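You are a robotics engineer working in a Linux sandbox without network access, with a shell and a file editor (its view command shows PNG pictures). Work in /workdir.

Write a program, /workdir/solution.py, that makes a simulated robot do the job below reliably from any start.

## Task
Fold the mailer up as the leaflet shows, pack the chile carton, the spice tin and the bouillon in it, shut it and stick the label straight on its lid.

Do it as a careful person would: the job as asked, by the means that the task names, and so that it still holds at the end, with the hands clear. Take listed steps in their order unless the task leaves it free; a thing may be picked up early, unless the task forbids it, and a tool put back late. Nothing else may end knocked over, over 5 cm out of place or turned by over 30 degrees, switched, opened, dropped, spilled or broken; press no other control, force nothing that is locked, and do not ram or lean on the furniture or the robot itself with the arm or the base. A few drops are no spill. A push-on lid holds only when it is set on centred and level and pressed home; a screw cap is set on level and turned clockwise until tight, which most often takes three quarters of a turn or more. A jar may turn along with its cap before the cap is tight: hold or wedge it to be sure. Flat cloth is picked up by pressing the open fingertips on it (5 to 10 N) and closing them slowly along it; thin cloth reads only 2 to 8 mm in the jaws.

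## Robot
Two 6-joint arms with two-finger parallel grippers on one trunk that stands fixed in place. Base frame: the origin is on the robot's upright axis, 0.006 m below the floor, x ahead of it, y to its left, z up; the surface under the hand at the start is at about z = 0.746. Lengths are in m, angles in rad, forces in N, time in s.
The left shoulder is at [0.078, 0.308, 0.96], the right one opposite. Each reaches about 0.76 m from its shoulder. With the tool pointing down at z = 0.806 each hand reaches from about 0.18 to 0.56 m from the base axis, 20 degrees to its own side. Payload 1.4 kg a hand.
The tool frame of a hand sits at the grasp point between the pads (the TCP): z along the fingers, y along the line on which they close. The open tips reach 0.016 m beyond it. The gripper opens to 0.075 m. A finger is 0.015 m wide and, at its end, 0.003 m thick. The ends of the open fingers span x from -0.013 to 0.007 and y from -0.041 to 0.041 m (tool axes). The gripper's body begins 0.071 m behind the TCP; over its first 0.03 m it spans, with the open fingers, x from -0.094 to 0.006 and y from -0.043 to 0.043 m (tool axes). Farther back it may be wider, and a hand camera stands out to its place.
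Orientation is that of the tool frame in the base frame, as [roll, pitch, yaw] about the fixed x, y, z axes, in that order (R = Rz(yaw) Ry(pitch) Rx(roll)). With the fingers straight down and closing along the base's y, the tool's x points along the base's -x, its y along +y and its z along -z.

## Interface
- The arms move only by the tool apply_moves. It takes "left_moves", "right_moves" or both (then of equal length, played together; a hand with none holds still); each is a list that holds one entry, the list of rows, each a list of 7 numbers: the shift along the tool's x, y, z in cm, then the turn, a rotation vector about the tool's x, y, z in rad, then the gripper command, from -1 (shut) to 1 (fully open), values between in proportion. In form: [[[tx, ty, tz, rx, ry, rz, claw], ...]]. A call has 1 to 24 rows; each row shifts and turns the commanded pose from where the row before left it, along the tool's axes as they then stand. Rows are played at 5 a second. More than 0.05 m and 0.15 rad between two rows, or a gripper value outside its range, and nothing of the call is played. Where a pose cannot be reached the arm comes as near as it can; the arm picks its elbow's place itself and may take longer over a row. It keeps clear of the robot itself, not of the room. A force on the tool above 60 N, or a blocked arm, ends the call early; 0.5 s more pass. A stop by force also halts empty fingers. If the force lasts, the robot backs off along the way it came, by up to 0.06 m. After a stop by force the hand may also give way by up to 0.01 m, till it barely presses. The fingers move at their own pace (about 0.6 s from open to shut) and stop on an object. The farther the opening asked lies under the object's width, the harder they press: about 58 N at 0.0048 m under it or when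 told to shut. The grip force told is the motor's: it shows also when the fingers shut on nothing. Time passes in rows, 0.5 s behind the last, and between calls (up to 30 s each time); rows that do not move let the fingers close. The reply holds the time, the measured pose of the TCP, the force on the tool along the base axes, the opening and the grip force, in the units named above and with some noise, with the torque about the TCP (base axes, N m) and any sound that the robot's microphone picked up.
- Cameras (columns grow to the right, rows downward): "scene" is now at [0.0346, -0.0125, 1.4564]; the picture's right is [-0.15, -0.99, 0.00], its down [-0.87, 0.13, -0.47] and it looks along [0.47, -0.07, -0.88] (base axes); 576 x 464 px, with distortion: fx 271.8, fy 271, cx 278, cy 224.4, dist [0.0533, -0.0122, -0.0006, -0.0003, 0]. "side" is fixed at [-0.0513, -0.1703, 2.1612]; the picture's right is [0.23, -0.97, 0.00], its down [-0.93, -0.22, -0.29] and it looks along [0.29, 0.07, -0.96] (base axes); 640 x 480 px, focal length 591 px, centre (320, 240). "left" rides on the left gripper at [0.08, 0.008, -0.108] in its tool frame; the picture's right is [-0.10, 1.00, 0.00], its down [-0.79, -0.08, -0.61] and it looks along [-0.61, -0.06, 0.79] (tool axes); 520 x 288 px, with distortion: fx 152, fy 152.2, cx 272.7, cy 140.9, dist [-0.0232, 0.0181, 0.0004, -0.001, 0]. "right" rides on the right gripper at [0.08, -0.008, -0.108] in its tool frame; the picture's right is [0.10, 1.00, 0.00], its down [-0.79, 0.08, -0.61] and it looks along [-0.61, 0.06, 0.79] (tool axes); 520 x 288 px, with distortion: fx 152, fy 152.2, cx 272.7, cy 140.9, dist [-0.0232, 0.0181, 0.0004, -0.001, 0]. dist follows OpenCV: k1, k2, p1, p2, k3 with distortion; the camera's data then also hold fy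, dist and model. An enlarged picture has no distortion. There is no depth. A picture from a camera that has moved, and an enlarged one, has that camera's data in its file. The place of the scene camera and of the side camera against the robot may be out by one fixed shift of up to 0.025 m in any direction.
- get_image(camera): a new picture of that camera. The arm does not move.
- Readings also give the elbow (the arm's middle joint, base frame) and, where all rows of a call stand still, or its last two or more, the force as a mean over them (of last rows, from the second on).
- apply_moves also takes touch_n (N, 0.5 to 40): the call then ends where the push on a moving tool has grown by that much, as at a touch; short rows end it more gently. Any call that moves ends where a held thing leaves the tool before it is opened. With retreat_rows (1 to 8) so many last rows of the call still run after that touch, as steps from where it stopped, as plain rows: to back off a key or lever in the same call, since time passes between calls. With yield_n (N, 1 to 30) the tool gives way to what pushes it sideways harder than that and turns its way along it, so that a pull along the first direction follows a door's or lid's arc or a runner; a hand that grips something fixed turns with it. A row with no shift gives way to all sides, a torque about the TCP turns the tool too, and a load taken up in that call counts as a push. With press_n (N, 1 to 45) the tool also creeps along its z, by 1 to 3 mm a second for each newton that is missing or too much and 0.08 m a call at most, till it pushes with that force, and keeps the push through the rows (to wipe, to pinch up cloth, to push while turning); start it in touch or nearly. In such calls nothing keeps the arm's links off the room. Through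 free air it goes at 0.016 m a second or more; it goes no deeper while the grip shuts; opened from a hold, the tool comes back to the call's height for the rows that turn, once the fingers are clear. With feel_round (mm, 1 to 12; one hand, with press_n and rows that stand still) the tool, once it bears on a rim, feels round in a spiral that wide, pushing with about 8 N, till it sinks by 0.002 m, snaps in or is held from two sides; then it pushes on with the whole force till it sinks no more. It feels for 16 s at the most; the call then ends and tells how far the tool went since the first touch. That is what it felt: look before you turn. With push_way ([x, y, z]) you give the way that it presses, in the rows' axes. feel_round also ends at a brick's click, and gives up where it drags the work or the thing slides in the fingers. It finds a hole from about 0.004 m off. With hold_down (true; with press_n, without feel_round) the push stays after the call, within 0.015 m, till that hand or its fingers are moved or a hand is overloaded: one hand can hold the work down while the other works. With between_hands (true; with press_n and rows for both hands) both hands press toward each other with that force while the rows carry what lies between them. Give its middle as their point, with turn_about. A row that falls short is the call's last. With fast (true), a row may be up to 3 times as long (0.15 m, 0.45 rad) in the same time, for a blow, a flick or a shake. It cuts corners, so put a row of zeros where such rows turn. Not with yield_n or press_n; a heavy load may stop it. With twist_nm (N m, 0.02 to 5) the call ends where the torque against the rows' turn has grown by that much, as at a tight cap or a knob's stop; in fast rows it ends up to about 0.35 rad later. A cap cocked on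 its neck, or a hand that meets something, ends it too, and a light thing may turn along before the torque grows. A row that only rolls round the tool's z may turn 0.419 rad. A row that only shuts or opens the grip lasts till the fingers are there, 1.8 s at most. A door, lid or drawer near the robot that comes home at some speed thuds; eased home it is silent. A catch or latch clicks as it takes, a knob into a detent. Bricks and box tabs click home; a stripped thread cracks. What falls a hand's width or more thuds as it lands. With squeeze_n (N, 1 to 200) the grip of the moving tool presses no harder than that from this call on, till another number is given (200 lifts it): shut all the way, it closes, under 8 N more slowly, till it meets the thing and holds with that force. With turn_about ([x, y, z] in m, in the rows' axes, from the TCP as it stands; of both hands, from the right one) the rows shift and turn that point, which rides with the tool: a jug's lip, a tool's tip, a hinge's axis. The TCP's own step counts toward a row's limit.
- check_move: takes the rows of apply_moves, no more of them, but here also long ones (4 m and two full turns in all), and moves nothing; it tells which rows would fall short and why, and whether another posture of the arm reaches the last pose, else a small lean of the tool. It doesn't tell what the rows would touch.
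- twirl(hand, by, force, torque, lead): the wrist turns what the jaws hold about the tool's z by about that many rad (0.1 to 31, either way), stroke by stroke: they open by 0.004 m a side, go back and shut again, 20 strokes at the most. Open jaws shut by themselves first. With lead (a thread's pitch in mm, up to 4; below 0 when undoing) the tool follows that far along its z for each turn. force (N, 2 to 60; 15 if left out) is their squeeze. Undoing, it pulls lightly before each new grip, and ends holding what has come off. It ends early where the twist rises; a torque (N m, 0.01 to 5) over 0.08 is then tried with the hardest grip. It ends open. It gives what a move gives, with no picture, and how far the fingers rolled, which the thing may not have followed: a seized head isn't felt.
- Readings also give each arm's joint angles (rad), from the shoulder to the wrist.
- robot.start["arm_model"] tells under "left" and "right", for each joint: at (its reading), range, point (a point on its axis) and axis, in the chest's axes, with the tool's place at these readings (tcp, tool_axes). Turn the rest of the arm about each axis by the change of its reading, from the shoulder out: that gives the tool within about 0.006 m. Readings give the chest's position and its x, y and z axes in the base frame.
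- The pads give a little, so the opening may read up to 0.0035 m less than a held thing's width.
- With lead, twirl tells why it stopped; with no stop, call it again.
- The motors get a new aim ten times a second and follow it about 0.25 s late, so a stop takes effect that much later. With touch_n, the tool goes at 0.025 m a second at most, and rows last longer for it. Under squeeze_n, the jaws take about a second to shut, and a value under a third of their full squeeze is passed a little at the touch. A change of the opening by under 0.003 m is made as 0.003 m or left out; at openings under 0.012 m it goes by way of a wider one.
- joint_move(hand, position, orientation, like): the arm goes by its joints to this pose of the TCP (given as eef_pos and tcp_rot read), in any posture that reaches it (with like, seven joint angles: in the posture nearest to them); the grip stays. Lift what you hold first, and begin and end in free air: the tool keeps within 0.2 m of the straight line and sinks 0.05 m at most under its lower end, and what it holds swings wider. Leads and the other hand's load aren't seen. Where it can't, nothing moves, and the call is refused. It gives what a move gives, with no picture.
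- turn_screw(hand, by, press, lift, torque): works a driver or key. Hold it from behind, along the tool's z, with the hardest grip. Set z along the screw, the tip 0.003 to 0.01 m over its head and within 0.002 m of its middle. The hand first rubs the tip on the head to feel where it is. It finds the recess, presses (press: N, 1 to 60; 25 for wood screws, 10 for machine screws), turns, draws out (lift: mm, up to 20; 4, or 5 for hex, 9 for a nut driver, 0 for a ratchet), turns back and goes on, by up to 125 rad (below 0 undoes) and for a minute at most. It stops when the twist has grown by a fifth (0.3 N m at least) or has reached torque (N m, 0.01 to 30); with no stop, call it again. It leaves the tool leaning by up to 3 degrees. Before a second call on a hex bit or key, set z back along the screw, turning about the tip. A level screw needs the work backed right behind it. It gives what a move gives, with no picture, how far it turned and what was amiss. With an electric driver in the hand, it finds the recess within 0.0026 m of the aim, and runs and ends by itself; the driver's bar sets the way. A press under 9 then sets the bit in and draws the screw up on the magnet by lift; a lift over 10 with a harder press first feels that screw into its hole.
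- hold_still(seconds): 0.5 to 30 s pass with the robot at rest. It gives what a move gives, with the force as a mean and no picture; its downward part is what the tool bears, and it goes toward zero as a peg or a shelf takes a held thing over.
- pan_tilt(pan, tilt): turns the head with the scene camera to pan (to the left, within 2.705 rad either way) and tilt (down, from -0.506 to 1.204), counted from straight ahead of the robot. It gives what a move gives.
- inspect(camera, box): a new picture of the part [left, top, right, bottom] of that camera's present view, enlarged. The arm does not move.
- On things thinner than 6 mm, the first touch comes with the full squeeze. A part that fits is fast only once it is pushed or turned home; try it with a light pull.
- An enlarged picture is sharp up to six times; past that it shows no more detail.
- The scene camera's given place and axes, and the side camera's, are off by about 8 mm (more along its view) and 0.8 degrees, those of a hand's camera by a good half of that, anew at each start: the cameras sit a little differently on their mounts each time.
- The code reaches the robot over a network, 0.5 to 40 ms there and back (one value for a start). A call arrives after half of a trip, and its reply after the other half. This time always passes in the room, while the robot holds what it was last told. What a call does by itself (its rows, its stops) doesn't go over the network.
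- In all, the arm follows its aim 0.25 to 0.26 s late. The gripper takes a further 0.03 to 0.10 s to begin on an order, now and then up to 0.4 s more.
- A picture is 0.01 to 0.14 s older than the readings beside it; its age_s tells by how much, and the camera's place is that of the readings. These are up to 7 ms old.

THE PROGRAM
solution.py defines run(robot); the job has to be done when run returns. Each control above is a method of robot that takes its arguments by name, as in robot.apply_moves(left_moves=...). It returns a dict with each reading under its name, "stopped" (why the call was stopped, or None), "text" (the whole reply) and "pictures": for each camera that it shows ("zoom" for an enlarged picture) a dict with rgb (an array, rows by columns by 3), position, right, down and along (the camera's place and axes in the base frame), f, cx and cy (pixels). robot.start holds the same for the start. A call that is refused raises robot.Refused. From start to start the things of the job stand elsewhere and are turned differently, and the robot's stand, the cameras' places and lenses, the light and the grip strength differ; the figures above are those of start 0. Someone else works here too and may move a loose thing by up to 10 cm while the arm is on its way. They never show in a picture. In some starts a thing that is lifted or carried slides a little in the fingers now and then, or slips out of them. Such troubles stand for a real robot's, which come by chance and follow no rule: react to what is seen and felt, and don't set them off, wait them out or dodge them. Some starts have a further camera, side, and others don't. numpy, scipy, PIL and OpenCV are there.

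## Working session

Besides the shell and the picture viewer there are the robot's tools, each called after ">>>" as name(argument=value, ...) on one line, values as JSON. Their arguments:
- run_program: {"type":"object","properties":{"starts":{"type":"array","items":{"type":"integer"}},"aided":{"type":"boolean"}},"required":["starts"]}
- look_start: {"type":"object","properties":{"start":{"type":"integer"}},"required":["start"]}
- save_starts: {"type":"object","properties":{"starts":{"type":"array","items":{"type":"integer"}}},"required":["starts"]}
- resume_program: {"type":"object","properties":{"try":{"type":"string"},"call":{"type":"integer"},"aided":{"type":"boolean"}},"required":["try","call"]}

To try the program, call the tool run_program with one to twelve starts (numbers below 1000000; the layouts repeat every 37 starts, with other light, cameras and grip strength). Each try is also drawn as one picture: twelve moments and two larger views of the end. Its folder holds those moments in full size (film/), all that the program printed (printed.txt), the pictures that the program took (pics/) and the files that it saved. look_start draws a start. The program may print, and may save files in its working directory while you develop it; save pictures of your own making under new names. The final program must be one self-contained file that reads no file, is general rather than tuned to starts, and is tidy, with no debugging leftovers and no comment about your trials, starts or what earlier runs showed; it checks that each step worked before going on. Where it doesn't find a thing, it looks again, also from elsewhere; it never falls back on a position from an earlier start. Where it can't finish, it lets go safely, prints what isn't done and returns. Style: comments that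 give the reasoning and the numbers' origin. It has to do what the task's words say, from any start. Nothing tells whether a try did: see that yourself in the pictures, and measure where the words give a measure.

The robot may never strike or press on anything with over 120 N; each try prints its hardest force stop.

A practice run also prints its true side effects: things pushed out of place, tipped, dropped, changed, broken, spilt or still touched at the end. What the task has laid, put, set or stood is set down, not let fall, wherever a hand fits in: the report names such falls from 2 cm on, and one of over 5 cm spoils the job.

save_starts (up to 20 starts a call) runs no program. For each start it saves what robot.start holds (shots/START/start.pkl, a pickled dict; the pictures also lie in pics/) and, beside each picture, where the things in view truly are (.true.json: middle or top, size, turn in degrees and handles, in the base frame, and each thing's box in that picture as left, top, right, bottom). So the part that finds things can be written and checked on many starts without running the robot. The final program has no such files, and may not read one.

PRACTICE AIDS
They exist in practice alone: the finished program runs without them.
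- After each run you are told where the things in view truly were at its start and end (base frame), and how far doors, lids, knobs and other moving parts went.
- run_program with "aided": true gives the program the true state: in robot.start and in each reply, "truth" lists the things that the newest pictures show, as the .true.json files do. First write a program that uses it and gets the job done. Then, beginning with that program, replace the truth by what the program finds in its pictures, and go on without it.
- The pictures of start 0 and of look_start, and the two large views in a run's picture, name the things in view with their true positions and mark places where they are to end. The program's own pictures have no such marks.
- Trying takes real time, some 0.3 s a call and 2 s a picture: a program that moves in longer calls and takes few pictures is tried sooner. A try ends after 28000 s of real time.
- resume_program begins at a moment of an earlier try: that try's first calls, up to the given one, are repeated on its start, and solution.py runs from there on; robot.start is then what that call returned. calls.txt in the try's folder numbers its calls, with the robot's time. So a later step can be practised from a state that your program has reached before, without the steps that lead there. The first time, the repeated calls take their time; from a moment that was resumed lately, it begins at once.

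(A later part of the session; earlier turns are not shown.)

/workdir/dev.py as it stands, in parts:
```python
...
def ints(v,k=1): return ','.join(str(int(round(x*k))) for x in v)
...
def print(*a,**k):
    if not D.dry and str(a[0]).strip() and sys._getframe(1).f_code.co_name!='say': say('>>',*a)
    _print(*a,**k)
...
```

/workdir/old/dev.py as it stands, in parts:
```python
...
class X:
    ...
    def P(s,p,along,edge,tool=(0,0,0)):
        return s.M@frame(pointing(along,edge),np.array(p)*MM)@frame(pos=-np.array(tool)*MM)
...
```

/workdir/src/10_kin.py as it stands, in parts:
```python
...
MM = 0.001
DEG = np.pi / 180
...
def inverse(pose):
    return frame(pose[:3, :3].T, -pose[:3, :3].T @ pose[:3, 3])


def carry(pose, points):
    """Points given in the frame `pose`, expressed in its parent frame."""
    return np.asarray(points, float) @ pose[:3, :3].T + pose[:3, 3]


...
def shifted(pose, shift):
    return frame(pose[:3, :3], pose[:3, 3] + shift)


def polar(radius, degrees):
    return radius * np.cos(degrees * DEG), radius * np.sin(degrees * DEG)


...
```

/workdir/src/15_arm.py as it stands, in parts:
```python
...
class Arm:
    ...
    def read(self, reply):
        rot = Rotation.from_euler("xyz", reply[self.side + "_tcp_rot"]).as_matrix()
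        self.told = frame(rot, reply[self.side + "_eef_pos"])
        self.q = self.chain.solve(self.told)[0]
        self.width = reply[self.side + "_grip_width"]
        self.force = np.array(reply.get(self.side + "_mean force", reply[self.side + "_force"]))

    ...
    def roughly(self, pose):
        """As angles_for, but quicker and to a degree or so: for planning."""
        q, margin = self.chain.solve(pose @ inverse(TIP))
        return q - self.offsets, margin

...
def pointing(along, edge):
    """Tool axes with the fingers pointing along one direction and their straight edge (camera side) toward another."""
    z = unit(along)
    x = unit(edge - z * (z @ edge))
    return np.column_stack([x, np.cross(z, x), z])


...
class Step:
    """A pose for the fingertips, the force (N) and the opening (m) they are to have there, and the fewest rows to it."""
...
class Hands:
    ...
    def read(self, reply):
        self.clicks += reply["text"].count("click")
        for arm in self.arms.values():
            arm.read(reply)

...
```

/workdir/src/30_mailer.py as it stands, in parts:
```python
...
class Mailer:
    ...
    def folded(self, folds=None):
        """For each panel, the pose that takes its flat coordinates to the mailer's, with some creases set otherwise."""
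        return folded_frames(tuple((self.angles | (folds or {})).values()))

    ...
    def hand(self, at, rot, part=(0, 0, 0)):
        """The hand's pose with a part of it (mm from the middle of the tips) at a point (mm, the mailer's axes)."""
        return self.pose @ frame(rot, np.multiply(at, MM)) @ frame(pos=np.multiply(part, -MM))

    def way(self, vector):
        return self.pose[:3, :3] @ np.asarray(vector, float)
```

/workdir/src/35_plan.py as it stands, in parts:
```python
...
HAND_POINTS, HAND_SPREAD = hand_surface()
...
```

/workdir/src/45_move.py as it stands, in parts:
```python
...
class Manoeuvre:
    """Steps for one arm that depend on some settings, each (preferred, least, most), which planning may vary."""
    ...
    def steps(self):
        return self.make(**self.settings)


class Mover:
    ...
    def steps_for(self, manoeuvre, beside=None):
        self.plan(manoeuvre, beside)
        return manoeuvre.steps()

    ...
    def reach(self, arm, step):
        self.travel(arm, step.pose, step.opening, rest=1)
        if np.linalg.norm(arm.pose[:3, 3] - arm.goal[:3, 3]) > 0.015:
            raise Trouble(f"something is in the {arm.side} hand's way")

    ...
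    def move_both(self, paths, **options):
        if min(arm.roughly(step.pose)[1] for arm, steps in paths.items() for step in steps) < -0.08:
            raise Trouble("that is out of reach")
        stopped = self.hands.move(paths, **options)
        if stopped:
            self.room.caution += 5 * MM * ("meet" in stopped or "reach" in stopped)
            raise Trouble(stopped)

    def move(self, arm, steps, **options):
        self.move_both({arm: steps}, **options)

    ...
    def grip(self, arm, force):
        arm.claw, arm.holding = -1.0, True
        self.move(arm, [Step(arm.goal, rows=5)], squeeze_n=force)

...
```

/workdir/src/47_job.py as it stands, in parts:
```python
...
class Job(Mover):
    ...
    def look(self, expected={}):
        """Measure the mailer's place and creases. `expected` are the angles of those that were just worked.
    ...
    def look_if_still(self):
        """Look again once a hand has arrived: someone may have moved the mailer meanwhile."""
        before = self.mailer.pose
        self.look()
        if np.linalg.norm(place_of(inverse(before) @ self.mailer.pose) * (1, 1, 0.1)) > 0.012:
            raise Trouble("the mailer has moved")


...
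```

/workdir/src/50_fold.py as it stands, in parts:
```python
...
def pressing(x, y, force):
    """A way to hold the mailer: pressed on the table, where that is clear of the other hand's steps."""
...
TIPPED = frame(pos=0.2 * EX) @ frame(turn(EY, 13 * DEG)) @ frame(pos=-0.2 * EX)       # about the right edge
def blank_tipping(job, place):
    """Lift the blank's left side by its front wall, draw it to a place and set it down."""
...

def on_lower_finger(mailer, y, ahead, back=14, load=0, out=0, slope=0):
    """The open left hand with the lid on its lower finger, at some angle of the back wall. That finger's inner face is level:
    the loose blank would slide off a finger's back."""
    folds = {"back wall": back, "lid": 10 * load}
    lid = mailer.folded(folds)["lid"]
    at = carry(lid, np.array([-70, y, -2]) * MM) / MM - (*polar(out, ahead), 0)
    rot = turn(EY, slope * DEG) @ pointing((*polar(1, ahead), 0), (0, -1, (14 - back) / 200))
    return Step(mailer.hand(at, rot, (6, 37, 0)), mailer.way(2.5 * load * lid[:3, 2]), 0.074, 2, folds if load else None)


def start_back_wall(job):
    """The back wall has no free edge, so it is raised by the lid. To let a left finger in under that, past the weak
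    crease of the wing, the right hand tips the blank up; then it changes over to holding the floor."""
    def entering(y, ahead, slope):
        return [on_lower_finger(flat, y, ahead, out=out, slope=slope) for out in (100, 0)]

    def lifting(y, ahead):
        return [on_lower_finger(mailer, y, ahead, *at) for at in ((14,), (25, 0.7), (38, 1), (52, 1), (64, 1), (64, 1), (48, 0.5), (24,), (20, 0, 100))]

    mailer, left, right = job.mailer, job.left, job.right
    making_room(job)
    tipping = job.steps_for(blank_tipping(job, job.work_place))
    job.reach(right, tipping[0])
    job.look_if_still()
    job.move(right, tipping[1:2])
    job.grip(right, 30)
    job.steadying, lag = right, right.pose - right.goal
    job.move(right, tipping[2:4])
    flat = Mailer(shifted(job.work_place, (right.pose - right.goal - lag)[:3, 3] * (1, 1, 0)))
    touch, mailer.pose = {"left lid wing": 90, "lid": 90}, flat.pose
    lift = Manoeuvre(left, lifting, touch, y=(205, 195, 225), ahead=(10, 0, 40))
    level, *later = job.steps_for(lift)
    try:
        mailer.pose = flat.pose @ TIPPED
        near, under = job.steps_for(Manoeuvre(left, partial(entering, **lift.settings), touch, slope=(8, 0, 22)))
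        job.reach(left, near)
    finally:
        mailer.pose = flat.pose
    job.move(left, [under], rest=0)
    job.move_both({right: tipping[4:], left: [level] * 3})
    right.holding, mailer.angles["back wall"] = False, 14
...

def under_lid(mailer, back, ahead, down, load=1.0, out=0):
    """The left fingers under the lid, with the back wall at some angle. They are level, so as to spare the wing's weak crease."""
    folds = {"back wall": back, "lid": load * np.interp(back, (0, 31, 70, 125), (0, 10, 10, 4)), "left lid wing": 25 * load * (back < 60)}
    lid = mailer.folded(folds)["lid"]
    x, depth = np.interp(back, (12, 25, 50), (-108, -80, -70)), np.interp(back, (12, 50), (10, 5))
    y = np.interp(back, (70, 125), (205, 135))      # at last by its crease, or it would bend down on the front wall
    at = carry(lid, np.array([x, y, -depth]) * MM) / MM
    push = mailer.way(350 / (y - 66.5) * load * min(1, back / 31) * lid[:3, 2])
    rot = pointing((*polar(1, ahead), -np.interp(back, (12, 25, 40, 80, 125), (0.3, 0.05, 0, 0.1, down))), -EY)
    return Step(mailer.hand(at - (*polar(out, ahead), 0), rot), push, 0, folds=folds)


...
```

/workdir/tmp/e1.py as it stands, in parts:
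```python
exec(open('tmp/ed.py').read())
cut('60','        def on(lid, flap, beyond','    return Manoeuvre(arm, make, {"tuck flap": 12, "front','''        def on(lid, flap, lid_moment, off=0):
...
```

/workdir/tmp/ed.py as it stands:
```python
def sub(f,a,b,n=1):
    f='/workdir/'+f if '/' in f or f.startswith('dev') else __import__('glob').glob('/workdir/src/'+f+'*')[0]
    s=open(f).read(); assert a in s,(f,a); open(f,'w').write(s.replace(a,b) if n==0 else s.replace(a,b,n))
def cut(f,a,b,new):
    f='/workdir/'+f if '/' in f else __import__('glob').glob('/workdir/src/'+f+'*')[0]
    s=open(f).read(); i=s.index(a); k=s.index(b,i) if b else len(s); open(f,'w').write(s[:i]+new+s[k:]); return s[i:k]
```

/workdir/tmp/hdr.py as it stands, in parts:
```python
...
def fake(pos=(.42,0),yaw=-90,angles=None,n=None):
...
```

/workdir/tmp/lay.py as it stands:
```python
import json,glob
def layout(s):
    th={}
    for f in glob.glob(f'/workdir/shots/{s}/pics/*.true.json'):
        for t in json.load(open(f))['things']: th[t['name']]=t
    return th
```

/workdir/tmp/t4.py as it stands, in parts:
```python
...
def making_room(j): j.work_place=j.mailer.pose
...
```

```bash
cd /workdir; ./lq 7 212 245; echo; ./lq 8 205 300 | head -44; echo; ./lq 9 172 223
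```

```text
213 recheck bouillon None True 0.97 err 1,1,1/0
214 recheck chile carton None True 0.99 err 0,-2,1/0
215 recheck label feeder None False 0.61
216 recheck label feeder None False 0.63
219 recheck label feeder left False 0.77
221 recheck label feeder right True 0.89 err -782,111,0/4
222 recheck spice tin None True 0.88 err 1,2,0/1
226 start_back_wall r31,-69,40 e-2,0,-2 f0,0,1 |
227 start_back_wall r31,-69,40 e-1,0,-3 f0,0,1 w2.6/32 | MAI409,-47,733/-93/0
228 start_back_wall r66,-64,77 e2,2,0 f-1,2,-1 w2.6/32 | MAI410,-73,776/-89/13 F82 Ro2.8
plan l start_back_wall.<locals>.entering slope=22 | Li:6 Lbe:4 Lo:4 Lt:3 (0s)
229 start_back_wall travel | MAI409,-83,774/-90/12
230 start_back_wall l-59,208,67 e-7,-3,8 f-5,-3,4 | MAI415,-128,758/-100/11 F75 Lo8 Lt25 Li15 Ro1.2
231 start_back_wall r26,-83,84 e1,5,7 f1,0,-1 l-73,208,69 e-4,0,-1 f-1,-3,3 | MAI412,-128,733/-101/0 Lbe1.0 Lo0.0 Lt15 Li0.5 Lw1.0 Ro0.2
233 hold r0,10,3 e2,0,2 f1,-1,3 |
234 hold r0,10,3 e5,-6,-6 f2,-3,25 |
235 look 0.70 -29.8,-3.9/6.8 F77+4 B-0+6 lid0-5 Lbe1-5
237 look 0.93 -1.1,2.1/-0.3 F77+6 B-0+4 Lbe1-4
>> While trying to lift the back wall: that is out of reach.
238 insist l-178,170,99 e-4,-3,-1 f0,3,-2 |
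240 insist travel | MAI413,-128,733/-101/0
241 insist r-61,-6,33 e-4,9,10 f0,0,-1 | MAI412,-127,733/-101/0
242 insist travel | Rw1.2
245 look 0.97 -0.5,2.1/-0.4 B-0+2

206 recheck bouillon None True 0.98 err 1,-1,0/0
207 recheck chile carton None None 0.95
208 recheck label feeder None True 0.99 err 4,4,-5/0
209 recheck spice tin None True 0.89 err -1,0,0/1
213 start_back_wall r31,-71,40 e0,-2,2 f0,0,1 |
214 start_back_wall r31,-71,40 e0,-2,0 f0,-1,1 w2.7/29 | MAI407,159,747/-91/0
215 start_back_wall r50,-74,77 e6,-4,-6 f-3,2,-1 w2.7/30 | MAI400,143,783/-90/11 Ro3.6
plan l start_back_wall.<locals>.entering slope=20 | Li:4 Lbe:4 Lo:4 (0s)
217 start_back_wall travel | MAI405,132,780/-92/10 Lo1.8
218 start_back_wall l-60,222,71 e-6,-9,4 f-2,-6,4 | MAI417,96,761/-99/10 F73 Lo11 Lt42 Li16 Ro0.7
219 start_back_wall r25,-79,84 e2,4,4 f1,0,-1 l-73,222,73 e-5,-4,1 f0,-3,2 | MAI426,98,747/-100/0 F69 lid2.0 Lfe-8 Lo1.9 Lt52 Li8 Lw1.1
220 hold travel | B2.0
221 hold r0,10,3 e0,-3,5 f2,0,3 |
222 hold r0,10,3 e9,-6,-9 f4,-4,26 |
223 look 0.70 -17.8,-13.2/5.8 F69+7 B2+6 lid2-5 Lw1-5 Rfe-9+6
225 look 0.91 0.1,7.1/-0.9 F69+15 B2+4 lid2-7 Lbe1-5
227 start_back_wall l-157,164,88 e-4,-1,-7 f-2,4,-2 | MAI428,99,747/-101/0 Lo0.0 Lt37 Li1.6 Lw-1.0
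228 insist l-157,164,118 e-5,1,0 f-2,4,-2 |
229 insist travel | Rbe1.0
230 insist r-49,-30,33 e-2,2,1 f0,0,-1 | MAI425,101,747/-101/0 B0.3
234 look 0.94 -3.3,5.3/-1.1 F69+12 lid2-5 Lbe1-7
235 recheck bouillon None True 0.98 err 1,-1,0/0
236 recheck chile carton None None 0.99
237 recheck label feeder None True 0.99 err 4,4,-5/0
238 recheck spice tin None True 0.90 err -1,0,0/1
241 look 0.95 -1.3,4.6/-0.8 F69+8
242 drag l-17,-71,38 e-2,-10,-5 f0,1,0 | MAI450,99,748/-101/1 F56 Rfe-6
243 drag l-17,-71,38 e0,6,-2 f0,0,1 w2.5/36 | MAI437,102,747/-101/0 F80
245 drag l-45,-115,84 e-2,0,0 f0,0,-2 | MAI404,158,747/-91/0
246 insist l-15,-79,114 e0,4,2 f0,0,-1 |
247 insist travel | Lw-0.0
250 look 0.96 -1.8,2.0/-0.6 F82-2
253 look 0.93 -5.9,2.5/-1.5 F82-5 Rfe-8+4
254 start_back_wall r35,-73,39 e1,-3,-1 f1,-1,1 |
255 start_back_wall r35,-73,39 e-1,-2,-1 f1,-1,1 w2.5/30 | MAI403,158,747/-91/0
256 start_back_wall r56,-72,77 e5,-3,-6 f-3,2,-1 w2.5/30 | MAI400,139,782/-90/11 Ro3.6
plan l start_back_wall.<locals>.entering slope=18 | Li:5 Lbe:8 Lo:1 (0s)
258 start_back_wall travel | MAI400,140,783/-90/11
259 start_back_wall l-61,223,72 e-5,-4,2 f-2,-5,1 | MAI415,117,779/-96/10 lid0.1 Ro2.6
260 start_back_wall r24,-79,84 e1,3,2 f0,0,-1 l-73,223,73 e-5,-2,0 f0,-3,2 | MAI408,110,765/-97/7 Lfe-10 Lo5 Lt41 Lw1.1
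261 hold travel | MAI411,89,754/-98/3 F84 Li3.5 Ro1.4
262 hold r0,10,3 e-2,-3,5 f0,0,1 | MAI410,86,747/-98/0 Lo3.8
263 hold r0,10,3 e7,-6,-8 f3,-4,26 |
264 look 0.72 -29.4,-4.8/3.3 F84-13 B-0+7 lid0-7 tuck-0-4 Lbe1-5 Lw1-5 Rfe-8+6

173 recheck bouillon None True 0.99 err 1,-1,1/0
174 recheck chile carton None True 0.95 err -1,0,1/1
175 recheck label feeder None True 1.00 err 1,2,0/0
176 recheck spice tin None True 0.89 err 1,-1,0/2
180 start_back_wall r30,-72,40 e0,-2,-2 f0,0,1 |
181 start_back_wall r30,-72,40 e-1,-1,-2 f0,0,1 w2.6/33 | MAI421,65,742/-92/0
182 start_back_wall r46,-80,77 e4,-1,-5 f-2,2,-1 w2.6/33 | MAI413,53,780/-91/12 F79 Ro3.6 Ri1.2
184 start_back_wall travel | MAI412,54,780/-90/12
185 start_back_wall l-69,223,73 e1,-2,1 f-1,-4,3 | MAI412,52,779/-91/12 Lbe1.9
186 start_back_wall r25,-81,84 e-2,3,3 f0,0,-1 l-72,223,73 e0,-2,0 f0,-4,2 | MAI415,60,751/-91/8 F85 Lbe0.8 Ro0.9
187 hold travel | MAI415,59,751/-91/8
188 hold r0,10,3 e-1,4,6 f1,-1,4 | MAI417,62,745/-91/3 B8 lid3.8 Lw2.1
189 hold r0,10,3 e8,0,-10 f4,-2,26 | MAI417,62,742/-91/0 B11 Lw3.3
190 look 0.98 -0.3,1.5/0.1 B11+2 lid6-5
192 start_back_wall l-165,180,88 e-1,-3,-4 f-1,3,-2 | B27 lid0.7
193 insist l-165,180,118 e-2,-2,-1 f-1,3,-2 |
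196 insist r3,7,33 e-3,6,2 f-1,0,-2 | MAI416,62,742/-91/0
200 look 0.98 0.2,2.0/0.1
201 recheck bouillon None True 0.99 err 1,-1,1/0
202 recheck chile carton None True 0.95 err -1,-1,1/1
203 recheck label feeder None True 1.00 err 1,2,0/0
204 recheck spice tin None True 0.89 err 1,-1,0/1
206 hold r152,0,3 e-2,-1,2 f1,0,4 | MAI418,65,742/-91/0
207 hold r152,0,3 e4,-6,-9 f4,-3,33 | Ro-0.1
209 look 0.98 -0.0,1.8/0.1
plan l back_wall_push ahead=29 last_ahead=15 down=0.59 | table:4 spice tin:5 B:1 (4s)
travel strain attempt l 0,48,48
216 attempt l-161,70,127 e-1,-2,-3 f0,2,-2 | MAI416,66,742/-90/0 B122 lid8 Lbe-6 Rbe-6
218 attempt travel | B85 lid1.4
219 insist r155,-2,33 e-6,4,5 f0,0,-2 | MAI415,67,742/-90/0
223 look 0.98 0.8,1.7/-0.0
== back_wall call 223 t379 cpu33
```

```bash
cd /workdir && sed -n 1,135p src/35_plan.py
```

```text
# ------------------------------------------------------------- keeping clear

def hand_surface():
    """Points (m) all over a shut hand and its camera, and for each the finger it moves with (-1, 1; 0 for none)."""
    points = []
    for back in (1, 8, 16, 26, 36, 46, 54, 64, 76):        # each finger is a plate with one straight and one slanting edge
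        slant, thick = np.interp(back, (0, 54, 64), (-6, -58, -94)), np.interp(back, (0, 16, 66), (2.3, 5.5, 25))
        points += [(x, side * y, -back, side) for x in np.linspace(slant, 6, int((6 - slant) / 13) + 2)
                   for side in (-1, 1) for y in (0, thick)]
    points += [(x, y, -back, 0) for back in (87, 102, 117) for x in np.linspace(-95, 5, 8) for y in np.linspace(-44, 44, 7)
               if back == 87 or abs(y) == 44 or x in (-95, 5)]
    points += [(x, y, -back, 0) for x in (68, 85, 102) for y in (-28, -9, 9, 28) for back in (116, 135, 155)]
    points += [(x, y, -130, 0) for x in (20, 36, 52) for y in (-15, 15)]
    return np.array(points)[:, :3] * MM, np.array(points)[:, 3:] * EY / 2


HAND_POINTS, HAND_SPREAD = hand_surface()
FINGERS = [np.flatnonzero(side * HAND_SPREAD[:, 1] > 0) for side in (-1, 1)]
# Balls cover each arm, for keeping the two apart; they were sized to agree with check_move. These (tool axes) are
# those of the gripper, its camera and, the last two, its motors.
HAND_BALLS = np.array([(0, 0, 0), (-25, 0, -40), (-75, 19, -75), (-75, -19, -75), (-10, 16, -80), (-10, -16, -80),
                       (86, 0, -125), (36, 0, -120), (-44, 0, -130), (-45, 0, -175)]) * MM
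BALL_RADII = np.array([12, 33, 27, 27, 31, 31, 24, 20, 34, 34, 49, 31, 39, 32, 65, 58]) * MM
GRIPPER_BALLS, ARM_BALLS = slice(8), slice(8, None)


def arm_balls(arm, q):
    """The middles of the balls round the hand, the wrist's two motors, the forearm and the elbow's motor."""
    tool, (_, _, elbow, pitch, yaw, _), axes = arm.chain.links(q)
    forearm = turn(axes[2], 0.24) @ (elbow - pitch)     # it runs past the elbow, 60 mm off its axis
    return np.vstack([carry(tool, HAND_BALLS), pitch, yaw + 0.85 * (yaw - carry(tool, arm.chain.wrist)),
                      pitch + np.outer((0.19, 0.48, 0.86), forearm), elbow - 0.03 * axes[2]])


def ball_gaps(balls, others, real):
    """Each ball's gap to the other arm in any of some postures. The robot itself lets the two grippers meet,
    so between those only real postures count."""
    gaps = np.linalg.norm(balls[:, None] - others[:, None], axis=-1).min(0, initial=1) - BALL_RADII - BALL_RADII[:, None]
    if not real:
        gaps[GRIPPER_BALLS, GRIPPER_BALLS] = 1
    return gaps.min(1)


def sides_of(corners):
    """Outward normals of a convex polygon's sides, and their distances from the origin."""
    corners = corners[:, :2]
    runs = np.roll(corners, -1, axis=0) - corners
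    normals = runs[:, ::-1] * (1, -1) / np.linalg.norm(runs, axis=1, keepdims=True)
    normals *= np.sign(np.sum((corners - corners.mean(0)) * normals, axis=1, keepdims=True))
    return normals, np.sum(corners * normals, axis=1)


PANEL_SIDES = {name: sides_of(panel[3]) for name, panel in PANELS.items()}
PANEL_DOTS = {name: np.array([dot for dot in grid_mm(range(-220, 235, 24), range(-120, 317, 24)) if np.all(normals @ dot[:2] < offsets)]).reshape(-1, 3)
              for name, (normals, offsets) in PANEL_SIDES.items()}


CUBE = grid_mm(*[(-1000, 1000)] * 3)


class Block:
    """A box-shaped thing: its pose and half its size."""

    def __init__(self, pose, size):
        self.pose, self.half = pose, np.divide(size, 2)

    def corners(self, wider=0):
        return carry(self.pose, CUBE * (self.half + wider))

    def distance(self, points):
        beyond = np.abs(carry(inverse(self.pose), points)) - self.half
        return np.linalg.norm(np.maximum(beyond, 0), axis=-1) + np.minimum(beyond.max(-1), 0)


class Flap:
    """A panel of the mailer where it stands."""

    def __init__(self, name, pose):
        self.name, self.back = name, inverse(pose)

    def distance(self, points):
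        """The points start with a hand's. Card is thin, so a finger that has points on both sides counts as through."""
        local, (normals, offsets) = carry(self.back, points), PANEL_SIDES[self.name]
        beside, above = (local[:, :2] @ normals.T - offsets).max(1), local[:, 2]
        gaps = np.hypot(np.maximum(beside, 0), above)
        for finger in FINGERS if gaps.min() < 10 * MM else ():
            facing = finger[beside[finger] < 0]
            if len(facing) and above[facing].min() < 0 < above[facing].max():
                through = facing[above[facing] * (above[facing].max() + above[facing].min()) <= 0]
                gaps[through] = -np.minimum(gaps[through], -beside[through])
        return gaps - CARD / 2


def raised_flaps(mailer, folds=None):
    frames = mailer.folded(folds)
    return [Flap(name, mailer.pose @ frames[name]) for name, panel in PANELS.items()
            if mailer.pose[2, 2] < 0.99 or max(panel[3] @ frames[name][2, :3]) + frames[name][2, 3] > 8 * MM]


# Seen face on and far from the floor, the open lid's parts are known only to about 14 mm.
LID_PARTS = {"lid", "tuck flap", "left lid wing", "right lid wing"}

# The plate that carries the arms juts out over the table. The hands also stay out from under it.
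PLATE = Block(frame(pos=(0, 0, 0.82)), (0.32, 1.1, 0.2))


def shortfall(gaps, wanted):
    """By how many mm the nearest gap is under the wanted one; further such gaps add a little, to show the way out."""
    short = np.maximum(wanted - gaps / MM, 0)
    return short.max(initial=0) + 0.03 * short.sum()


class Room:
    """All that the arms have to keep clear of."""

    def __init__(self, mailer, table):
        self.mailer, self.table, self.things = mailer, table, {}
        self.slack = 0.025      # how much farther to keep from things as long as the arms' errors are unknown
        self.caution = 0.0      # and how much farther from the robot itself, once it has refused a move

    def body_strains(self, balls, others, real=True):
        """`others` are the other arm's balls in its real postures and in its commanded ones."""
        kind, apart = "" if real else "pushing ", np.minimum(ball_gaps(balls, others[0], real), ball_gaps(balls, others[1], False))
        return {kind + "plate": shortfall(PLATE.distance(balls) - BALL_RADII - self.caution, 17),
                kind + "arm": shortfall(apart - self.caution, 22)}

    def strains(self, arm, pose, q, opening, flaps, others, touch={}, load=NO_LOAD):
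        """How much (about mm) a hand's pose and its arm's posture lack of the wanted gaps.
        `touch` tells for things and flaps how many mm of the fingers may touch them."""
        balls, radii = arm_balls(arm, q), BALL_RADII[ARM_BALLS]
        hand = np.vstack([HAND_POINTS + opening * HAND_SPREAD, load])
        points = np.vstack([carry(pose, hand), balls[ARM_BALLS]])
        sizes = np.append(np.zeros(len(hand)), radii)
        behind = np.concatenate([-HAND_POINTS[:, 2] / MM, np.zeros(len(load)), np.full(len(radii), 200)])
        out = self.body_strains(balls, others)
```

```bash
cd /workdir && sed -n 135,175p src/35_plan.py; for s in 1 3 4 5 11 13; do echo "-- $s"; grep -A7 "start_back_wall r.*w2" runs/072_start$s/log.txt | sed -n 2,8p | grep -v "travel |\s*$" | sed 's/start_back_wall//;s/ \(CAR\|TIN\|BOU\)[-0-9,\/]*//g' | cut -c1-140; done | head -30; ls runs/072_start8/film runs/072_start7/film
```

```text
        out = self.body_strains(balls, others)
        out["table"] = shortfall((points[:, 2] - sizes)[behind > 40] - self.table, 12)
        for name, thing in [*self.things.items(), *((flap.name, flap) for flap in flaps)]:
            slack = self.slack + (name in LID_PARTS and LID_PARTS.isdisjoint(touch)) * 0.014
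            gaps, beyond = thing.distance(points) - sizes - slack, behind - touch.get(name, -50)
            if gaps.min() < 8 * MM:
                out[name] = max(out.get(name, 0), shortfall(gaps[beyond > 0], np.minimum(beyond[beyond > 0] / 7, 8)))
        return out


def search(cost, free, start=None):
    """The values of the `free` settings, each (preferred, least, most), that cost least: a pattern search from
    the preferred ones, and from random ones as long as these leave a real strain."""
    best, low, high = np.array(list(free.values()), float).reshape(-1, 3).T
    preferred, span, random = best.copy(), high - low, np.random.default_rng(0)

    def total(values):
        return cost(dict(zip(free, values))) + 4 * np.sum(((values - preferred) / span) ** 2)

    def descend(values):
        least = total(values)
        for share in (0.2, 0.1, 0.05, 0.025):
            moved = least > 0.3
            while moved:
                moved = False
                for change in np.vstack([np.diag(span), -np.diag(span)]) * share:
                    tried = np.clip(values + change, low, high)
                    if (tried != values).any() and (worth := total(tried)) < least - 0.02:
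                        values, least, moved = tried, worth, True
        return least, values

    least, best = descend(preferred if start is None else np.array([start[name] for name in free]))
    for _ in range(2):
        if least > 7:
            worth, values = descend(min(random.uniform(low, high, (40, len(span))), key=total))
            if worth < least:
                least, best = worth, values
    return dict(zip(free, best))


-- 1
200  r43,-70,77 e4,-2,-3 f-1,1,0 w2.9/33 | MAI406,8,783/-88/12 F81 Ro3.5 Rt1.4 Ri1.1
201  travel | MAI406,9,783/-88/12
202  l-68,223,73 e3,-8,-1 f-1,-5,3 |
203  r25,-80,84 e-3,5,7 f0,0,-1 l-72,223,73 e1,-5,-4 f0,-4,2 | MAI406,14,753/-88/7 F85 Ro0.8
204 hold travel | MAI407,15,754/-88/8
205 hold r0,10,3 e1,2,5 f2,-1,5 | MAI408,16,747/-88/2 B8 lid4
206 hold r0,10,3 e5,-7,-9 f4,-2,25 | MAI408,16,744/-88/0 B11 Lw1.4
-- 3
213  r39,-73,77 e6,2,-2 f-1,2,-1 w2.5/30 | MAI423,-9,785/-88/12 F79 Ro1.9 Rt2.3 Ri1.9
215  l-68,223,73 e3,-2,5 f0,-5,2 |
216  r24,-86,84 e0,3,4 f0,0,-1 l-71,223,73 e2,0,3 f0,-4,2 | MAI420,-4,752/-89/8 F84 Lw1.0 Ro0.7 Rt1.0
218 hold r0,10,3 e-1,2,6 f1,-1,4 | MAI422,-2,747/-89/3 B7 lid3.9
219 hold r0,10,3 e3,-5,-8 f0,0,22 | MAI421,-2,743/-89/0 B11 lid6
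220 look 0.98 B11+3 lid6-5
222  l-168,193,88 e0,0,-1 f0,4,-3 | MAI421,-3,743/-89/0 B26 lid1.5
-- 4
208  r46,-73,77 e0,0,-1 f-2,2,0 w2.7/30 | MAI409,-46,776/-89/12 F82 Ro3.3 Rt1.3 Ri1.0
210  l-68,223,72 e0,0,4 f-1,-6,2 |
211  r25,-84,84 e-4,2,5 f0,1,-1 l-71,223,73 e2,-2,-1 f-1,-5,3 | MAI405,-42,745/-90/7 F86 Ro0.8
213 hold r0,10,3 e-2,-2,3 f1,-2,4 | MAI407,-40,738/-90/1 B9 lid5
214 hold r0,10,3 e4,-8,-9 f3,-3,26 | MAI407,-40,737/-90/0
215 look 0.98 B10+2 lid6-5
217  l-169,197,88 e-2,-1,-8 f0,4,-3 | MAI408,-40,737/-90/0 B25 lid1.5 Lw1.4
-- 5
181  r58,-79,77 e3,-2,-2 f-2,2,0 w2.8/34 | MAI394,21,785/-89/12 F83 Ro3.5 Rt1.4 Ri1.2
183  l-68,223,73 e1,-2,4 f0,-4,2 |
184  r27,-81,84 e-2,2,5 f0,0,-1 l-72,223,73 e1,-1,1 f0,-4,2 | MAI393,26,753/-89/7 F86 Ro0.8
186 hold r0,10,3 e0,0,5 f1,-1,5 | MAI395,28,746/-89/2 B8 lid4
187 hold r0,10,3 e8,-5,-9 f4,-4,26 | MAI395,28,744/-89/0 Lw1.1
runs/072_start7/film:
00_0s.png
01_16s.png
02_40s.png
03_80s.png
04_106s.png
05_138s.png
06_140s.png
07_191s.png
08_231s.png
09_319s.png
10_357s.png
11_388s.png

runs/072_start8/film:
00_0s.png
01_33s.png
02_72s.png
03_124s.png
04_159s.png
05_225s.png
06_348s.png
07_449s.png
08_565s.png
09_703s.png
10_830s.png
11_991s.png
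```

```bash
cd /workdir && python3 - <<'E'
exec(open('tmp/ed.py').read())
cut('50','def on_lower_finger','def under_lid','''def on_lower_finger(mailer, y, ahead, back=14, load=0, out=0, slope=0):
    """The open left hand with the lid on its lower finger, at some angle of the back wall. That finger's inner face is level:
    the loose blank would slide off a finger's back."""
    folds = {"back wall": back, "lid": 10 * load}
    lid = mailer.folded(folds)["lid"]
    at = carry(lid, np.array([-70 - ahead / 4, y, -2]) * MM) / MM - (*polar(out, ahead), 0)
    rot = pointing((*polar(1, ahead), -slope), (0, -1, (14 - back) / 200 + slope * (0.3 + np.sin(ahead * DEG))))
    return Step(mailer.hand(at, rot, (6, 37, 0)), mailer.way(2.5 * load * lid[:3, 2]), 0.074, 2, folds if load else None)


def start_back_wall(job):
    """The back wall has no free edge, so it is raised by the lid. To let a left finger in under that, past the weak
    crease of the wing, the right hand tips the blank up; then it changes over to holding the floor."""
    def lifting(y, ahead):
        return [on_lower_finger(mailer, y, ahead, *at) for at in ((14,), (25, 0.7), (38, 1), (52, 1), (64, 1), (64, 1), (48, 0.5), (24,), (20, 0, 100))]

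    mailer, left, right = job.mailer, job.left, job.right
    making_room(job)
    tipping = job.steps_for(blank_tipping(job, job.work_place))
    job.reach(right, tipping[0])
    job.look_if_still()
    job.move(right, tipping[1:2])
    job.grip(right, 30)
    job.steadying, lag = right, right.pose - right.goal
    job.move(right, tipping[2:4])
    mailer.pose = flat = shifted(job.work_place, (right.pose - right.goal - lag)[:3, 3] * (1, 1, 0))
    lift = Manoeuvre(left, lifting, {"left lid wing": 90, "lid": 90}, y=(220, 200, 225), ahead=(10, 0, 40))
    level, *later = job.steps_for(lift)
    # The hand goes in sloping, which keeps its camera over the raised side of the blank.
    near, under = (on_lower_finger(mailer, **lift.settings, back=back, out=out, slope=0.55) for back, out in ((17, 100), (8, 12)))
    try:
        mailer.pose = flat @ TIPPED
        job.reach(left, near)
    finally:
        mailer.pose = flat
    job.move(left, [under], rest=0)
    job.move_both({right: tipping[4:], left: [level] * 3})
    right.holding, mailer.angles["back wall"] = False, 14
    pressing((0, -40, 50), (10, -15, 30), 22)(job, right, later)
    job.look()
    job.move(left, lift.steps())
    mailer.angles["back wall"] = 27


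''')
E
cat > tmp/t7.py <<'E'
exec(open('tmp/hdr.py').read())
j=fake((.40,.156),-90)
for ahead in (10,35):
  for back,out,slope in ((17,100,.55),(8,12,.55),(14,0,0)):
    s=on_lower_finger(j.mailer,220,ahead,back,0,out,slope); T=inverse(j.mailer.pose)@s.pose; P=carry(T,HAND_POINTS+.074*HAND_SPREAD)*1000
    cam=P[HAND_POINTS[:,0]>.06]; pl=lambda P:39.6-.208*P[...,0]-.04*P[...,1]; tip=carry(T,np.array([6,37,0])*MM)*1000
    print(ahead,ints(tip),'low',round(P[:,2].min()),'cam over',round((cam[:,2]-pl(cam)).min()),'xaxis z',round(T[2,0],2),'margin',round(j.left.roughly(s.pose)[1],2))
E
python3 tmp/t7.py; ls runs/072_start7/pics | tail -32 | tr '\n' ' '; sed -n 213,222p runs/072_start7/calls.txt | cut -c1-60; grep -n "def fit_feeder" -B42 -A22 src/40_eyes.py | cut -d- -f2- | cut -c1-170
```

```text
10 -171,197,43 low 40 cam over 27 xaxis z 0.12 margin -2.61
10 -84,217,19 low 14 cam over 24 xaxis z 0.15 margin -1.97
10 -73,216,35 low 10 cam over -35 xaxis z 0.0 margin -5.09
35 -161,157,43 low 39 cam over 36 xaxis z 0.14 margin 0.53
35 -89,212,19 low 12 cam over 32 xaxis z 0.18 margin 0.61
35 -79,216,35 low 10 cam over -28 xaxis z 0.0 margin 0.35
287_zoom.json 287_zoom.png 288_zoom.json 288_zoom.png 289_scene.json 289_scene.png 290_left.json 290_left.png 295_zoom.json 295_zoom.png 302_zoom.json 302_zoom.png 303_zoom.json 303_zoom.png 304_zoom.json 304_zoom.png 305_zoom.json 305_zoom.png 306_scene.json 306_scene.png 307_left.json 307_left.png 313_zoom.json 313_zoom.png 324_zoom.json 324_zoom.png 325_zoom.json 325_zoom.png 326_zoom.json 326_zoom.png 327_zoom.json 327_zoom.png 213 285.6 s inspect
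214 285.6 s inspect
215 285.7 s inspect
216 285.8 s inspect
217 285.9 s get_image
218 286.1 s get_image
219 286.3 s inspect
220 286.3 s get_image
221 286.5 s inspect
222 286.6 s inspect


def seek_pack(view, table, name, size):
    half, colour = np.divide(size, 2), filled(view.coloured(name), 5)
    top = grid_mm((-750, -250, 250, 750), (-600, 0, 600), (1000,)) * half
    beside = np.vstack([grid_mm((-1, 1), (0,)), grid_mm((-0.6, 0.6), (-1, 1))]) / MM * (half + 0.02)
    marks = [(top, allowing(view, colour)), (beside, allowing(view, 1 - colour))]
    score, pose = best_place(view, marks, table + half[2], ANYWHERE[0], (*ANYWHERE[1][:2], np.pi / 2), (0.015, 0.015, 30 * DEG))
    return score, Block(pose, size)


def seek_mailer(view, mailer, region):
    dots = np.vstack([carry(mailer.folded()[name], dots) for name, dots in PANEL_DOTS.items()])
    marks = [(dots, allowing(view, view.coloured("mailer")))]
    return best_place(view, marks, mailer.pose[2, 3], *region, (0.025, 0.025, 10 * DEG))


def fit_shape(view, target, pose, corners, free=(0, 1, 5)):
    """Fit a convex shape's pose to a picture of it; `free` tells which of small_pose's numbers may change.
    Gives the likeness and the pose."""
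    def posed(changes):
        return pose @ small_pose(np.eye(6)[:, free] @ changes)

    def draw(view, changes, level):
        return view.paint([(carry(posed(changes), corners), 1)], level)

    pixel = view.pixel_size(pose)
    steps, spreads = np.repeat([[pixel, pixel / np.abs(corners).max()], [0.02, 0.3]], 3, axis=1)[:, free]
    levels = np.clip(np.array([6, 6, 3, 1.5, 0.7]) * MM / pixel, 1, 24).astype(int)
    changes = fit_pictures({view: target}, draw, steps, spreads, levels)
    return likeness(view, target, draw(view, changes, 2), 2), posed(changes)


def share_shown(view, thing):
    return view.sample(view.project(carry(thing.pose, np.vstack([CUBE, BALL]) * thing.half))[None], view.open).mean()


def fit_pack(view, name, pack, free=(0, 1, 5)):
    near = view.paint([(pack.corners(0.025), 1)])
    return fit_shape(view, near * filled(view.coloured(name), int(0.012 / view.pixel_size(pack.pose)) | 1), pack.pose, CUBE * pack.half, free)


99:def fit_feeder(view, feeder):
    """Only the label's part that lies on the feeder's dark top is used."""
    top = carry(feeder.pose @ LABEL_ON_FEEDER, grid_mm((-50, 50), (-12, 72)))
    view.open = view.open * view.paint([(top, 1)])
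    light = soft(view.rgb.min(-1))
    dark, pale = np.percentile(light[view.open > 0.5], (20, 80)) if view.open.max() > 0.5 else (0, 1)
    target = filled(np.clip(3 * (light - dark) / (pale - dark + 1e-3) - 1, 0, 1), int(0.008 / view.pixel_size(feeder.pose)) | 1)
    match, label = fit_shape(view, target, feeder.pose @ LABEL_ON_FEEDER, LABEL_CORNERS)
    return match * (pale > 1.6 * dark), label @ inverse(LABEL_ON_FEEDER)


def fit_mailer(views, mailer, creases, unsure):
    """Fit the mailer's place and some creases to pictures. `unsure` creases are first tried over their whole range.
    Gives the likeness in the first picture, and a new Mailer."""
    def changed(changes):
        angles = dict(mailer.angles)
        for name, change in zip(creases, changes[3:]):
            # The two creases of a wall's top are only 7 mm apart, and share one angle.
            for part in {name, name.replace("inner wall", "wall top")}:
                angles[part] += change
        return Mailer(mailer.pose @ on_table(*changes[:3]), angles)

    def draw(view, changes, level):
```

```bash
cd /workdir && ls runs/072_start7/pics/*.png | sed 's/.*\///;s/.png//' | awk -F_ '$1>215 && $1<260' | tr '\n' ' '; sed -n 1,56p src/40_eyes.py | cut -c1-170; grep "feeder" runs/072_start7/log.txt | cut -c1-80 | head -8
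```

```text
241_zoom 242_zoom 243_zoom 244_zoom 245_zoom 246_zoom 247_zoom 248_scene 249_left 250_zoom 251_right 252_zoom 253_zoom 255_zoom 256_zoom # ------------------------------------------------------------ finding things

PACKS = {"chile carton": (0.095, 0.052, 0.018), "spice tin": (0.075, 0.048, 0.017), "bouillon": (0.07, 0.046, 0.016)}
# The label is 70 x 100 mm. It lies on the dark feeder, and its front 24 mm stick out over the peeling edge.
FEEDER_SIZE = (0.12, 0.118, 0.075)
LABEL_ON_FEEDER = frame(pos=(0, -0.033, 0.0375))
LABEL_CORNERS = grid_mm((-35, 35), (-50, 50))
# The leaflet is an A3 board that leans back by 30 degrees, with two rows of five teal drawings.
LEAFLET_FACE = frame(turn(EX, 60 * DEG))
# The middle and half the extent (x, y, turn) of all the places where a thing may be.
ANYWHERE = (0.48, 0, 0), (0.36, 0.7, np.pi)
FACING_THE_ROBOT = (0.48, 0, -90 * DEG), (0.36, 0.7, 75 * DEG)

BALL = np.array([unit(way) for way in grid_mm(*[(-1, 0, 1)] * 3) if way.any()])


class Feeder(Block):
    def label(self):
        return Block(self.pose @ LABEL_ON_FEEDER, (0.07, 0.1, 0))

    def distance(self, points):
        return np.minimum(super().distance(points), self.label().distance(points) - 5 * MM)


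def around(points, radius):
    return (points[:, None] + radius * BALL).reshape(-1, 3)


def allowing(view, mask):
    """A mask as a mark's picture: what is hidden may or may not fit."""
    return soft(view.open * mask + (1 - view.open) * 0.45)


def paleness(view):
    return np.clip((view.rgb.min(-1) - 0.3) / 0.2, 0, 1)


def seek_leaflet(view, table):
    columns = np.arange(-160, 161, 80)
    drawings = carry(LEAFLET_FACE, grid_mm([*(columns - 14), *(columns + 14)], (55, 75, 182, 202)))
    paper = carry(LEAFLET_FACE, grid_mm(range(-200, 201, 40), (14, 148, 255)))
    red, green, _ = cv2.split(soft(view.rgb))
    greener = cv2.morphologyEx((green - red) / (green + red + 0.1), cv2.MORPH_TOPHAT, np.ones((31, 31)))
    marks = [(drawings, allowing(view, greener > 0.04)), (paper, allowing(view, paleness(view) * (greener < 0.04)))]
    score, foot = best_place(view, marks, table, (0.7, -0.3, -90 * DEG), (0.3, 0.5, 45 * DEG), (0.015, 0.015, 5 * DEG))
    return score, Block(foot @ LEAFLET_FACE @ frame(pos=(0, 0.15, -0.04)), (0.43, 0.31, 0.1))


def seek_feeder(view, table):
    """A pale patch with dark on three sides, and the pale table beyond that."""
    pale, dark = allowing(view, paleness(view)), allowing(view, (1 - paleness(view)) * (1 - view.coloured("mailer")))
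    marks = [(grid_mm((-26, 0, 26), (-8, 16, 40)), pale), (grid_mm((-40, 0, 40), (62, 78)), dark),
             *((grid_mm((x,), (-5, 25, 55)), dark) for x in (-47, 47)), (grid_mm((-125, 125), (-40, 10, 60), (-40,)), pale)]
    score, pose = best_place(view, [(carry(LABEL_ON_FEEDER, points), picture) for points, picture in marks],
                             table + FEEDER_SIZE[2] / 2, *FACING_THE_ROBOT, (0.012, 0.012, 15 * DEG))
    return score, Feeder(pose, FEEDER_SIZE)
9 recheck label feeder left False 0.73
11 recheck label feeder right False 0.81
15 recheck label feeder left True 0.88
105 recheck label feeder None False 0.63
108 recheck label feeder left False 0.73
110 recheck label feeder right True 0.88 err -777,111,0/5
119 recheck label feeder None False 0.57
120 recheck label feeder None False 0.58
```

```bash
cd /workdir && cat tmp/mont.py; python3 tmp/mont.py tmp/a.png 3 runs/072_start7/pics/{248_scene,251_right,252_zoom}.png; grep -c "feeder.*False" runs/072_*/log.txt | tr '\n' ' '; grep "feeder" runs/067_start7/log.txt | head -3
```

```text
import sys,os,numpy as np,cv2
from PIL import Image
out,cols=sys.argv[1],int(sys.argv[2]); w=int(os.environ.get('TW',400)); h=w*3//4
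ims=[np.array(Image.open(f).convert('RGB')) for f in sys.argv[3:]]
W=np.zeros((h*((len(ims)+cols-1)//cols),w*min(cols,len(ims)),3),np.uint8)
for k,i in enumerate(ims):
    s=min(w/i.shape[1],h/i.shape[0]); i=cv2.resize(i,None,fx=s,fy=s,interpolation=cv2.INTER_AREA)[:h,:w]
    i=(255*(i/255.)**.75).astype(np.uint8); W[h*(k//cols):h*(k//cols)+i.shape[0],w*(k%cols):w*(k%cols)+i.shape[1]]=i
Image.fromarray(W).save(out)
runs/072_start1/log.txt:0 runs/072_start11/log.txt:0 runs/072_start13/log.txt:4 runs/072_start2/log.txt:1 runs/072_start3/log.txt:3 runs/072_start4/log.txt:4 runs/072_start5/log.txt:1 runs/072_start7/log.txt:16 runs/072_start8/log.txt:0 runs/072_start9/log.txt:1 9 recheck label feeder left False 0.73
11 recheck label feeder right False 0.81
15 recheck label feeder left True 0.88
```

View /workdir/tmp/a.png

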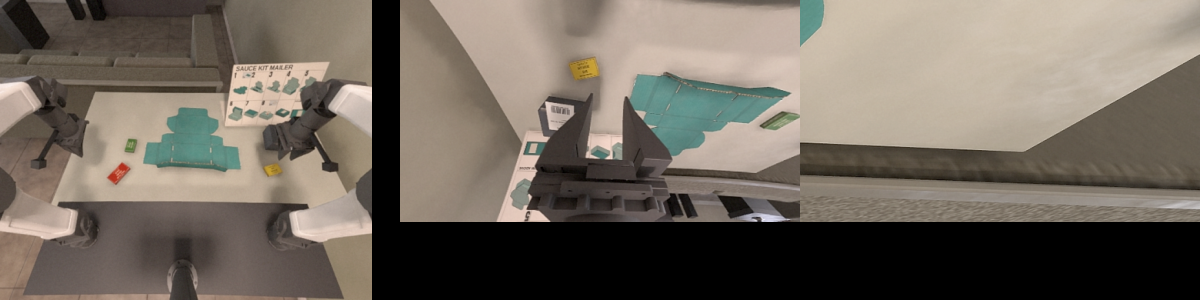

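```bash
cd /workdir && sed -n 1,75p src/20_see.py | grep -v '^\s*$' | cut -c1-160; sed -n '/^class Eyes/,$p' src/40_eyes.py
```

```text
# ------------------------------------------------------------------ pictures
# Hue and its spread (degrees) and the usual saturation of the coloured things.
COLOURS = {"mailer": (184, 34, 0.53), "chile carton": (4, 22, 0.62), "spice tin": (108, 34, 0.4), "bouillon": (46, 18, 0.75)}
class View:
    """A picture with its camera. `pose` may be replaced by a better one than the camera told."""
    def __init__(self, picture, white=None):
        # The brightest tenth of a picture is the pale table top: scaling that to 1 takes out exposure and colour cast.
        colours = picture["rgb"][::3, ::3].reshape(-1, 3).astype(float)
        self.white = np.median(colours[colours.sum(1) >= np.percentile(colours.sum(1), 90)], axis=0) if white is None else white
        self.rgb = (picture["rgb"] / (self.white + 1)).astype(np.float32)
        axes = np.column_stack([picture[key] for key in ("right", "down", "along")])
        self.told = frame(Rotation.from_matrix(axes).as_matrix(), picture["position"])
        self.pose = self.told
        self.focal = np.array([picture["f"], picture.get("fy", picture["f"])])
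        self.centre = np.array([picture["cx"], picture["cy"]]) - 0.5     # pixel centres lie at halves
        self.dist = np.array(picture.get("dist", np.zeros(5)), float)
        self.size = np.array(self.rgb.shape[1::-1])
        self.open = np.ones(self.rgb.shape[:2], np.float32)      # 0 where something is in the way
    def project(self, points, pose=None):
        """Pixels of points; those behind or far beside the camera fall outside the picture."""
        local = carry(inverse(self.pose if pose is None else pose), points)
        depth = np.maximum(local[..., 2], 0.45 * np.hypot(local[..., 0], local[..., 1]) + 1e-9)
        x, y = local[..., 0] / depth, local[..., 1] / depth
        k1, k2, p1, p2, k3 = self.dist
        r2 = x * x + y * y
        gain = 1 + r2 * (k1 + r2 * (k2 + r2 * k3))
        bent = [x * gain + 2 * p1 * x * y + p2 * (r2 + 2 * x * x), y * gain + p1 * (r2 + 2 * y * y) + 2 * p2 * x * y]
        return np.stack(bent, -1) * self.focal + self.centre
    def ray(self, pixel):
        """A pixel's direction in the camera's axes, scaled to a depth of one."""
        flat = ((pixel - self.centre) / self.focal).reshape(1, 1, 2)
        return np.append(cv2.undistortPoints(flat, np.eye(3), self.dist), 1)
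    def pixel_size(self, pose):
        return np.linalg.norm(self.pose[:3, 3] - pose[:3, 3]) / self.focal[0]
    def shows(self, pixels, border=1):
        return np.all((pixels >= border) & (pixels <= self.size - 1 - border), axis=-1)
    def sample(self, pixels, image=None):
        """Bilinear values at a rows x columns x 2 array of pixels."""
        pixels = np.clip(pixels, -9, 9999).astype(np.float32)
        return cv2.remap(self.rgb if image is None else image, pixels[..., 0], pixels[..., 1], cv2.INTER_LINEAR)
    def coloured(self, name):
        """About how much of each pixel has a thing's colour."""
        hue, spread, usual = COLOURS[name]
        hues, saturation, light = cv2.split(cv2.cvtColor(cv2.GaussianBlur(self.rgb, None, 0.6), cv2.COLOR_RGB2HSV))
        saturation *= light / (light + 0.04)        # in the dark it is only noise
        return np.clip((saturation / usual - 0.24) / 0.34, 0, 1) * (np.abs(wrap(hues - hue, 360)) < spread)
    def shrunk(self, image, level):
        return cv2.resize(image, tuple(self.size // level), interpolation=cv2.INTER_AREA)
    def paint(self, shapes, level=1, pose=None):
        """A picture, so many times smaller, of convex shapes: each (points, value), the later over the earlier."""
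        size = self.size // level * min(2 * level, 6)
        pixels = (self.project(np.vstack([points for points, _ in shapes]), pose) + 0.5) * size / self.size - 0.5
        corners, first, image = np.int32(16 * pixels), 0, np.zeros(size[::-1], np.uint8)
        for points, value in shapes:
            cv2.fillConvexPoly(image, cv2.convexHull(corners[first:first + len(points)]), 255 * value, shift=4)
            first += len(points)
        return self.shrunk(image, level) * np.float32(1 / 255)
def soft(image, by=1):
    return cv2.GaussianBlur(image.astype(np.float32), None, by)
class Eyes:
    """Takes pictures, with the cameras' errors taken out and with what is in the way marked."""

    def __init__(self, hands, room):
        self.hands, self.room = hands, room
        self.fix = NO_MOVE      # takes the scene camera's told pose to its true one
        self.whole = {}         # each camera's first whole picture

    def camera_pose(self, arm):
        return arm.pose @ arm.mount @ small_pose(arm.errors[MOUNT_ERROR]) if arm else self.fix @ self.whole["scene"].told

    def view(self, arm=None, points=None, wanted=()):
        """A picture from a hand or else the head; with points, an enlarged one of the part that holds them."""
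        camera = arm.side if arm else "scene"
        whole = self.whole.get(camera)
        if points is None:
            picture = self.hands.robot.get_image(camera=camera)["pictures"][camera]
        else:
            pixels = whole.project(points, self.camera_pose(arm))
            box = np.clip([pixels.min(0), pixels.max(0)], [(0, 0), (20, 20)], [whole.size - 20, whole.size])
            picture = self.hands.robot.inspect(camera=camera, box=box.astype(int).ravel().tolist())["pictures"]["zoom"]
        view = View(picture, whole and whole.white)
        self.whole.setdefault(camera, view)
        if arm and not whole:
            arm.mount = inverse(arm.told @ TIP) @ view.told
        view.pose = self.camera_pose(arm)
        return self.hide(view, wanted, arm)

    def hide(self, view, wanted, own=None):
        """Mark what the robot covers, and all things but the wanted ones."""
        shapes = [thing.corners(5 * MM + self.room.slack / 3) for name, thing in self.room.things.items() if name not in wanted]
        if own is None:
            shapes += [grid_mm((0, 168), (y, y + 150), (920,)) for y in range(-450, 450, 150)]
            shapes += [carry(inverse(flap.back), PANELS[flap.name][3]) for flap in raised_flaps(self.room.mailer) if wanted]
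        for arm in self.hands.arms.values():
            points = carry(arm.pose, HAND_POINTS + arm.width * HAND_SPREAD)
            parts = [(points[finger], 2 * MM if arm is own else 5 * MM) for finger in FINGERS]
            if arm is not own:
                balls, (_, joints, axes) = arm_balls(arm, arm.q + arm.offsets), arm.chain.links(arm.q + arm.offsets)
                crook = joints[2] + 0.07 * unit(np.cross(joints[3] - joints[2], axes[2]))       # the forearm is L-shaped
                parts += [(points[FINGERS[1][-1] + 1:], 8 * MM), (balls[7:12], BALL_RADII[7:12, None, None] + 0.012),
                          (np.array([crook, joints[3]]), 0.04), (np.array([crook, *joints[1:3]]), 0.045)]
            shapes += [around(middles, size + (arm is not own) * self.room.slack / 3) for middles, size in parts]
        view.open = 1 - view.paint([(shape, 1) for shape in shapes])
        return view
```

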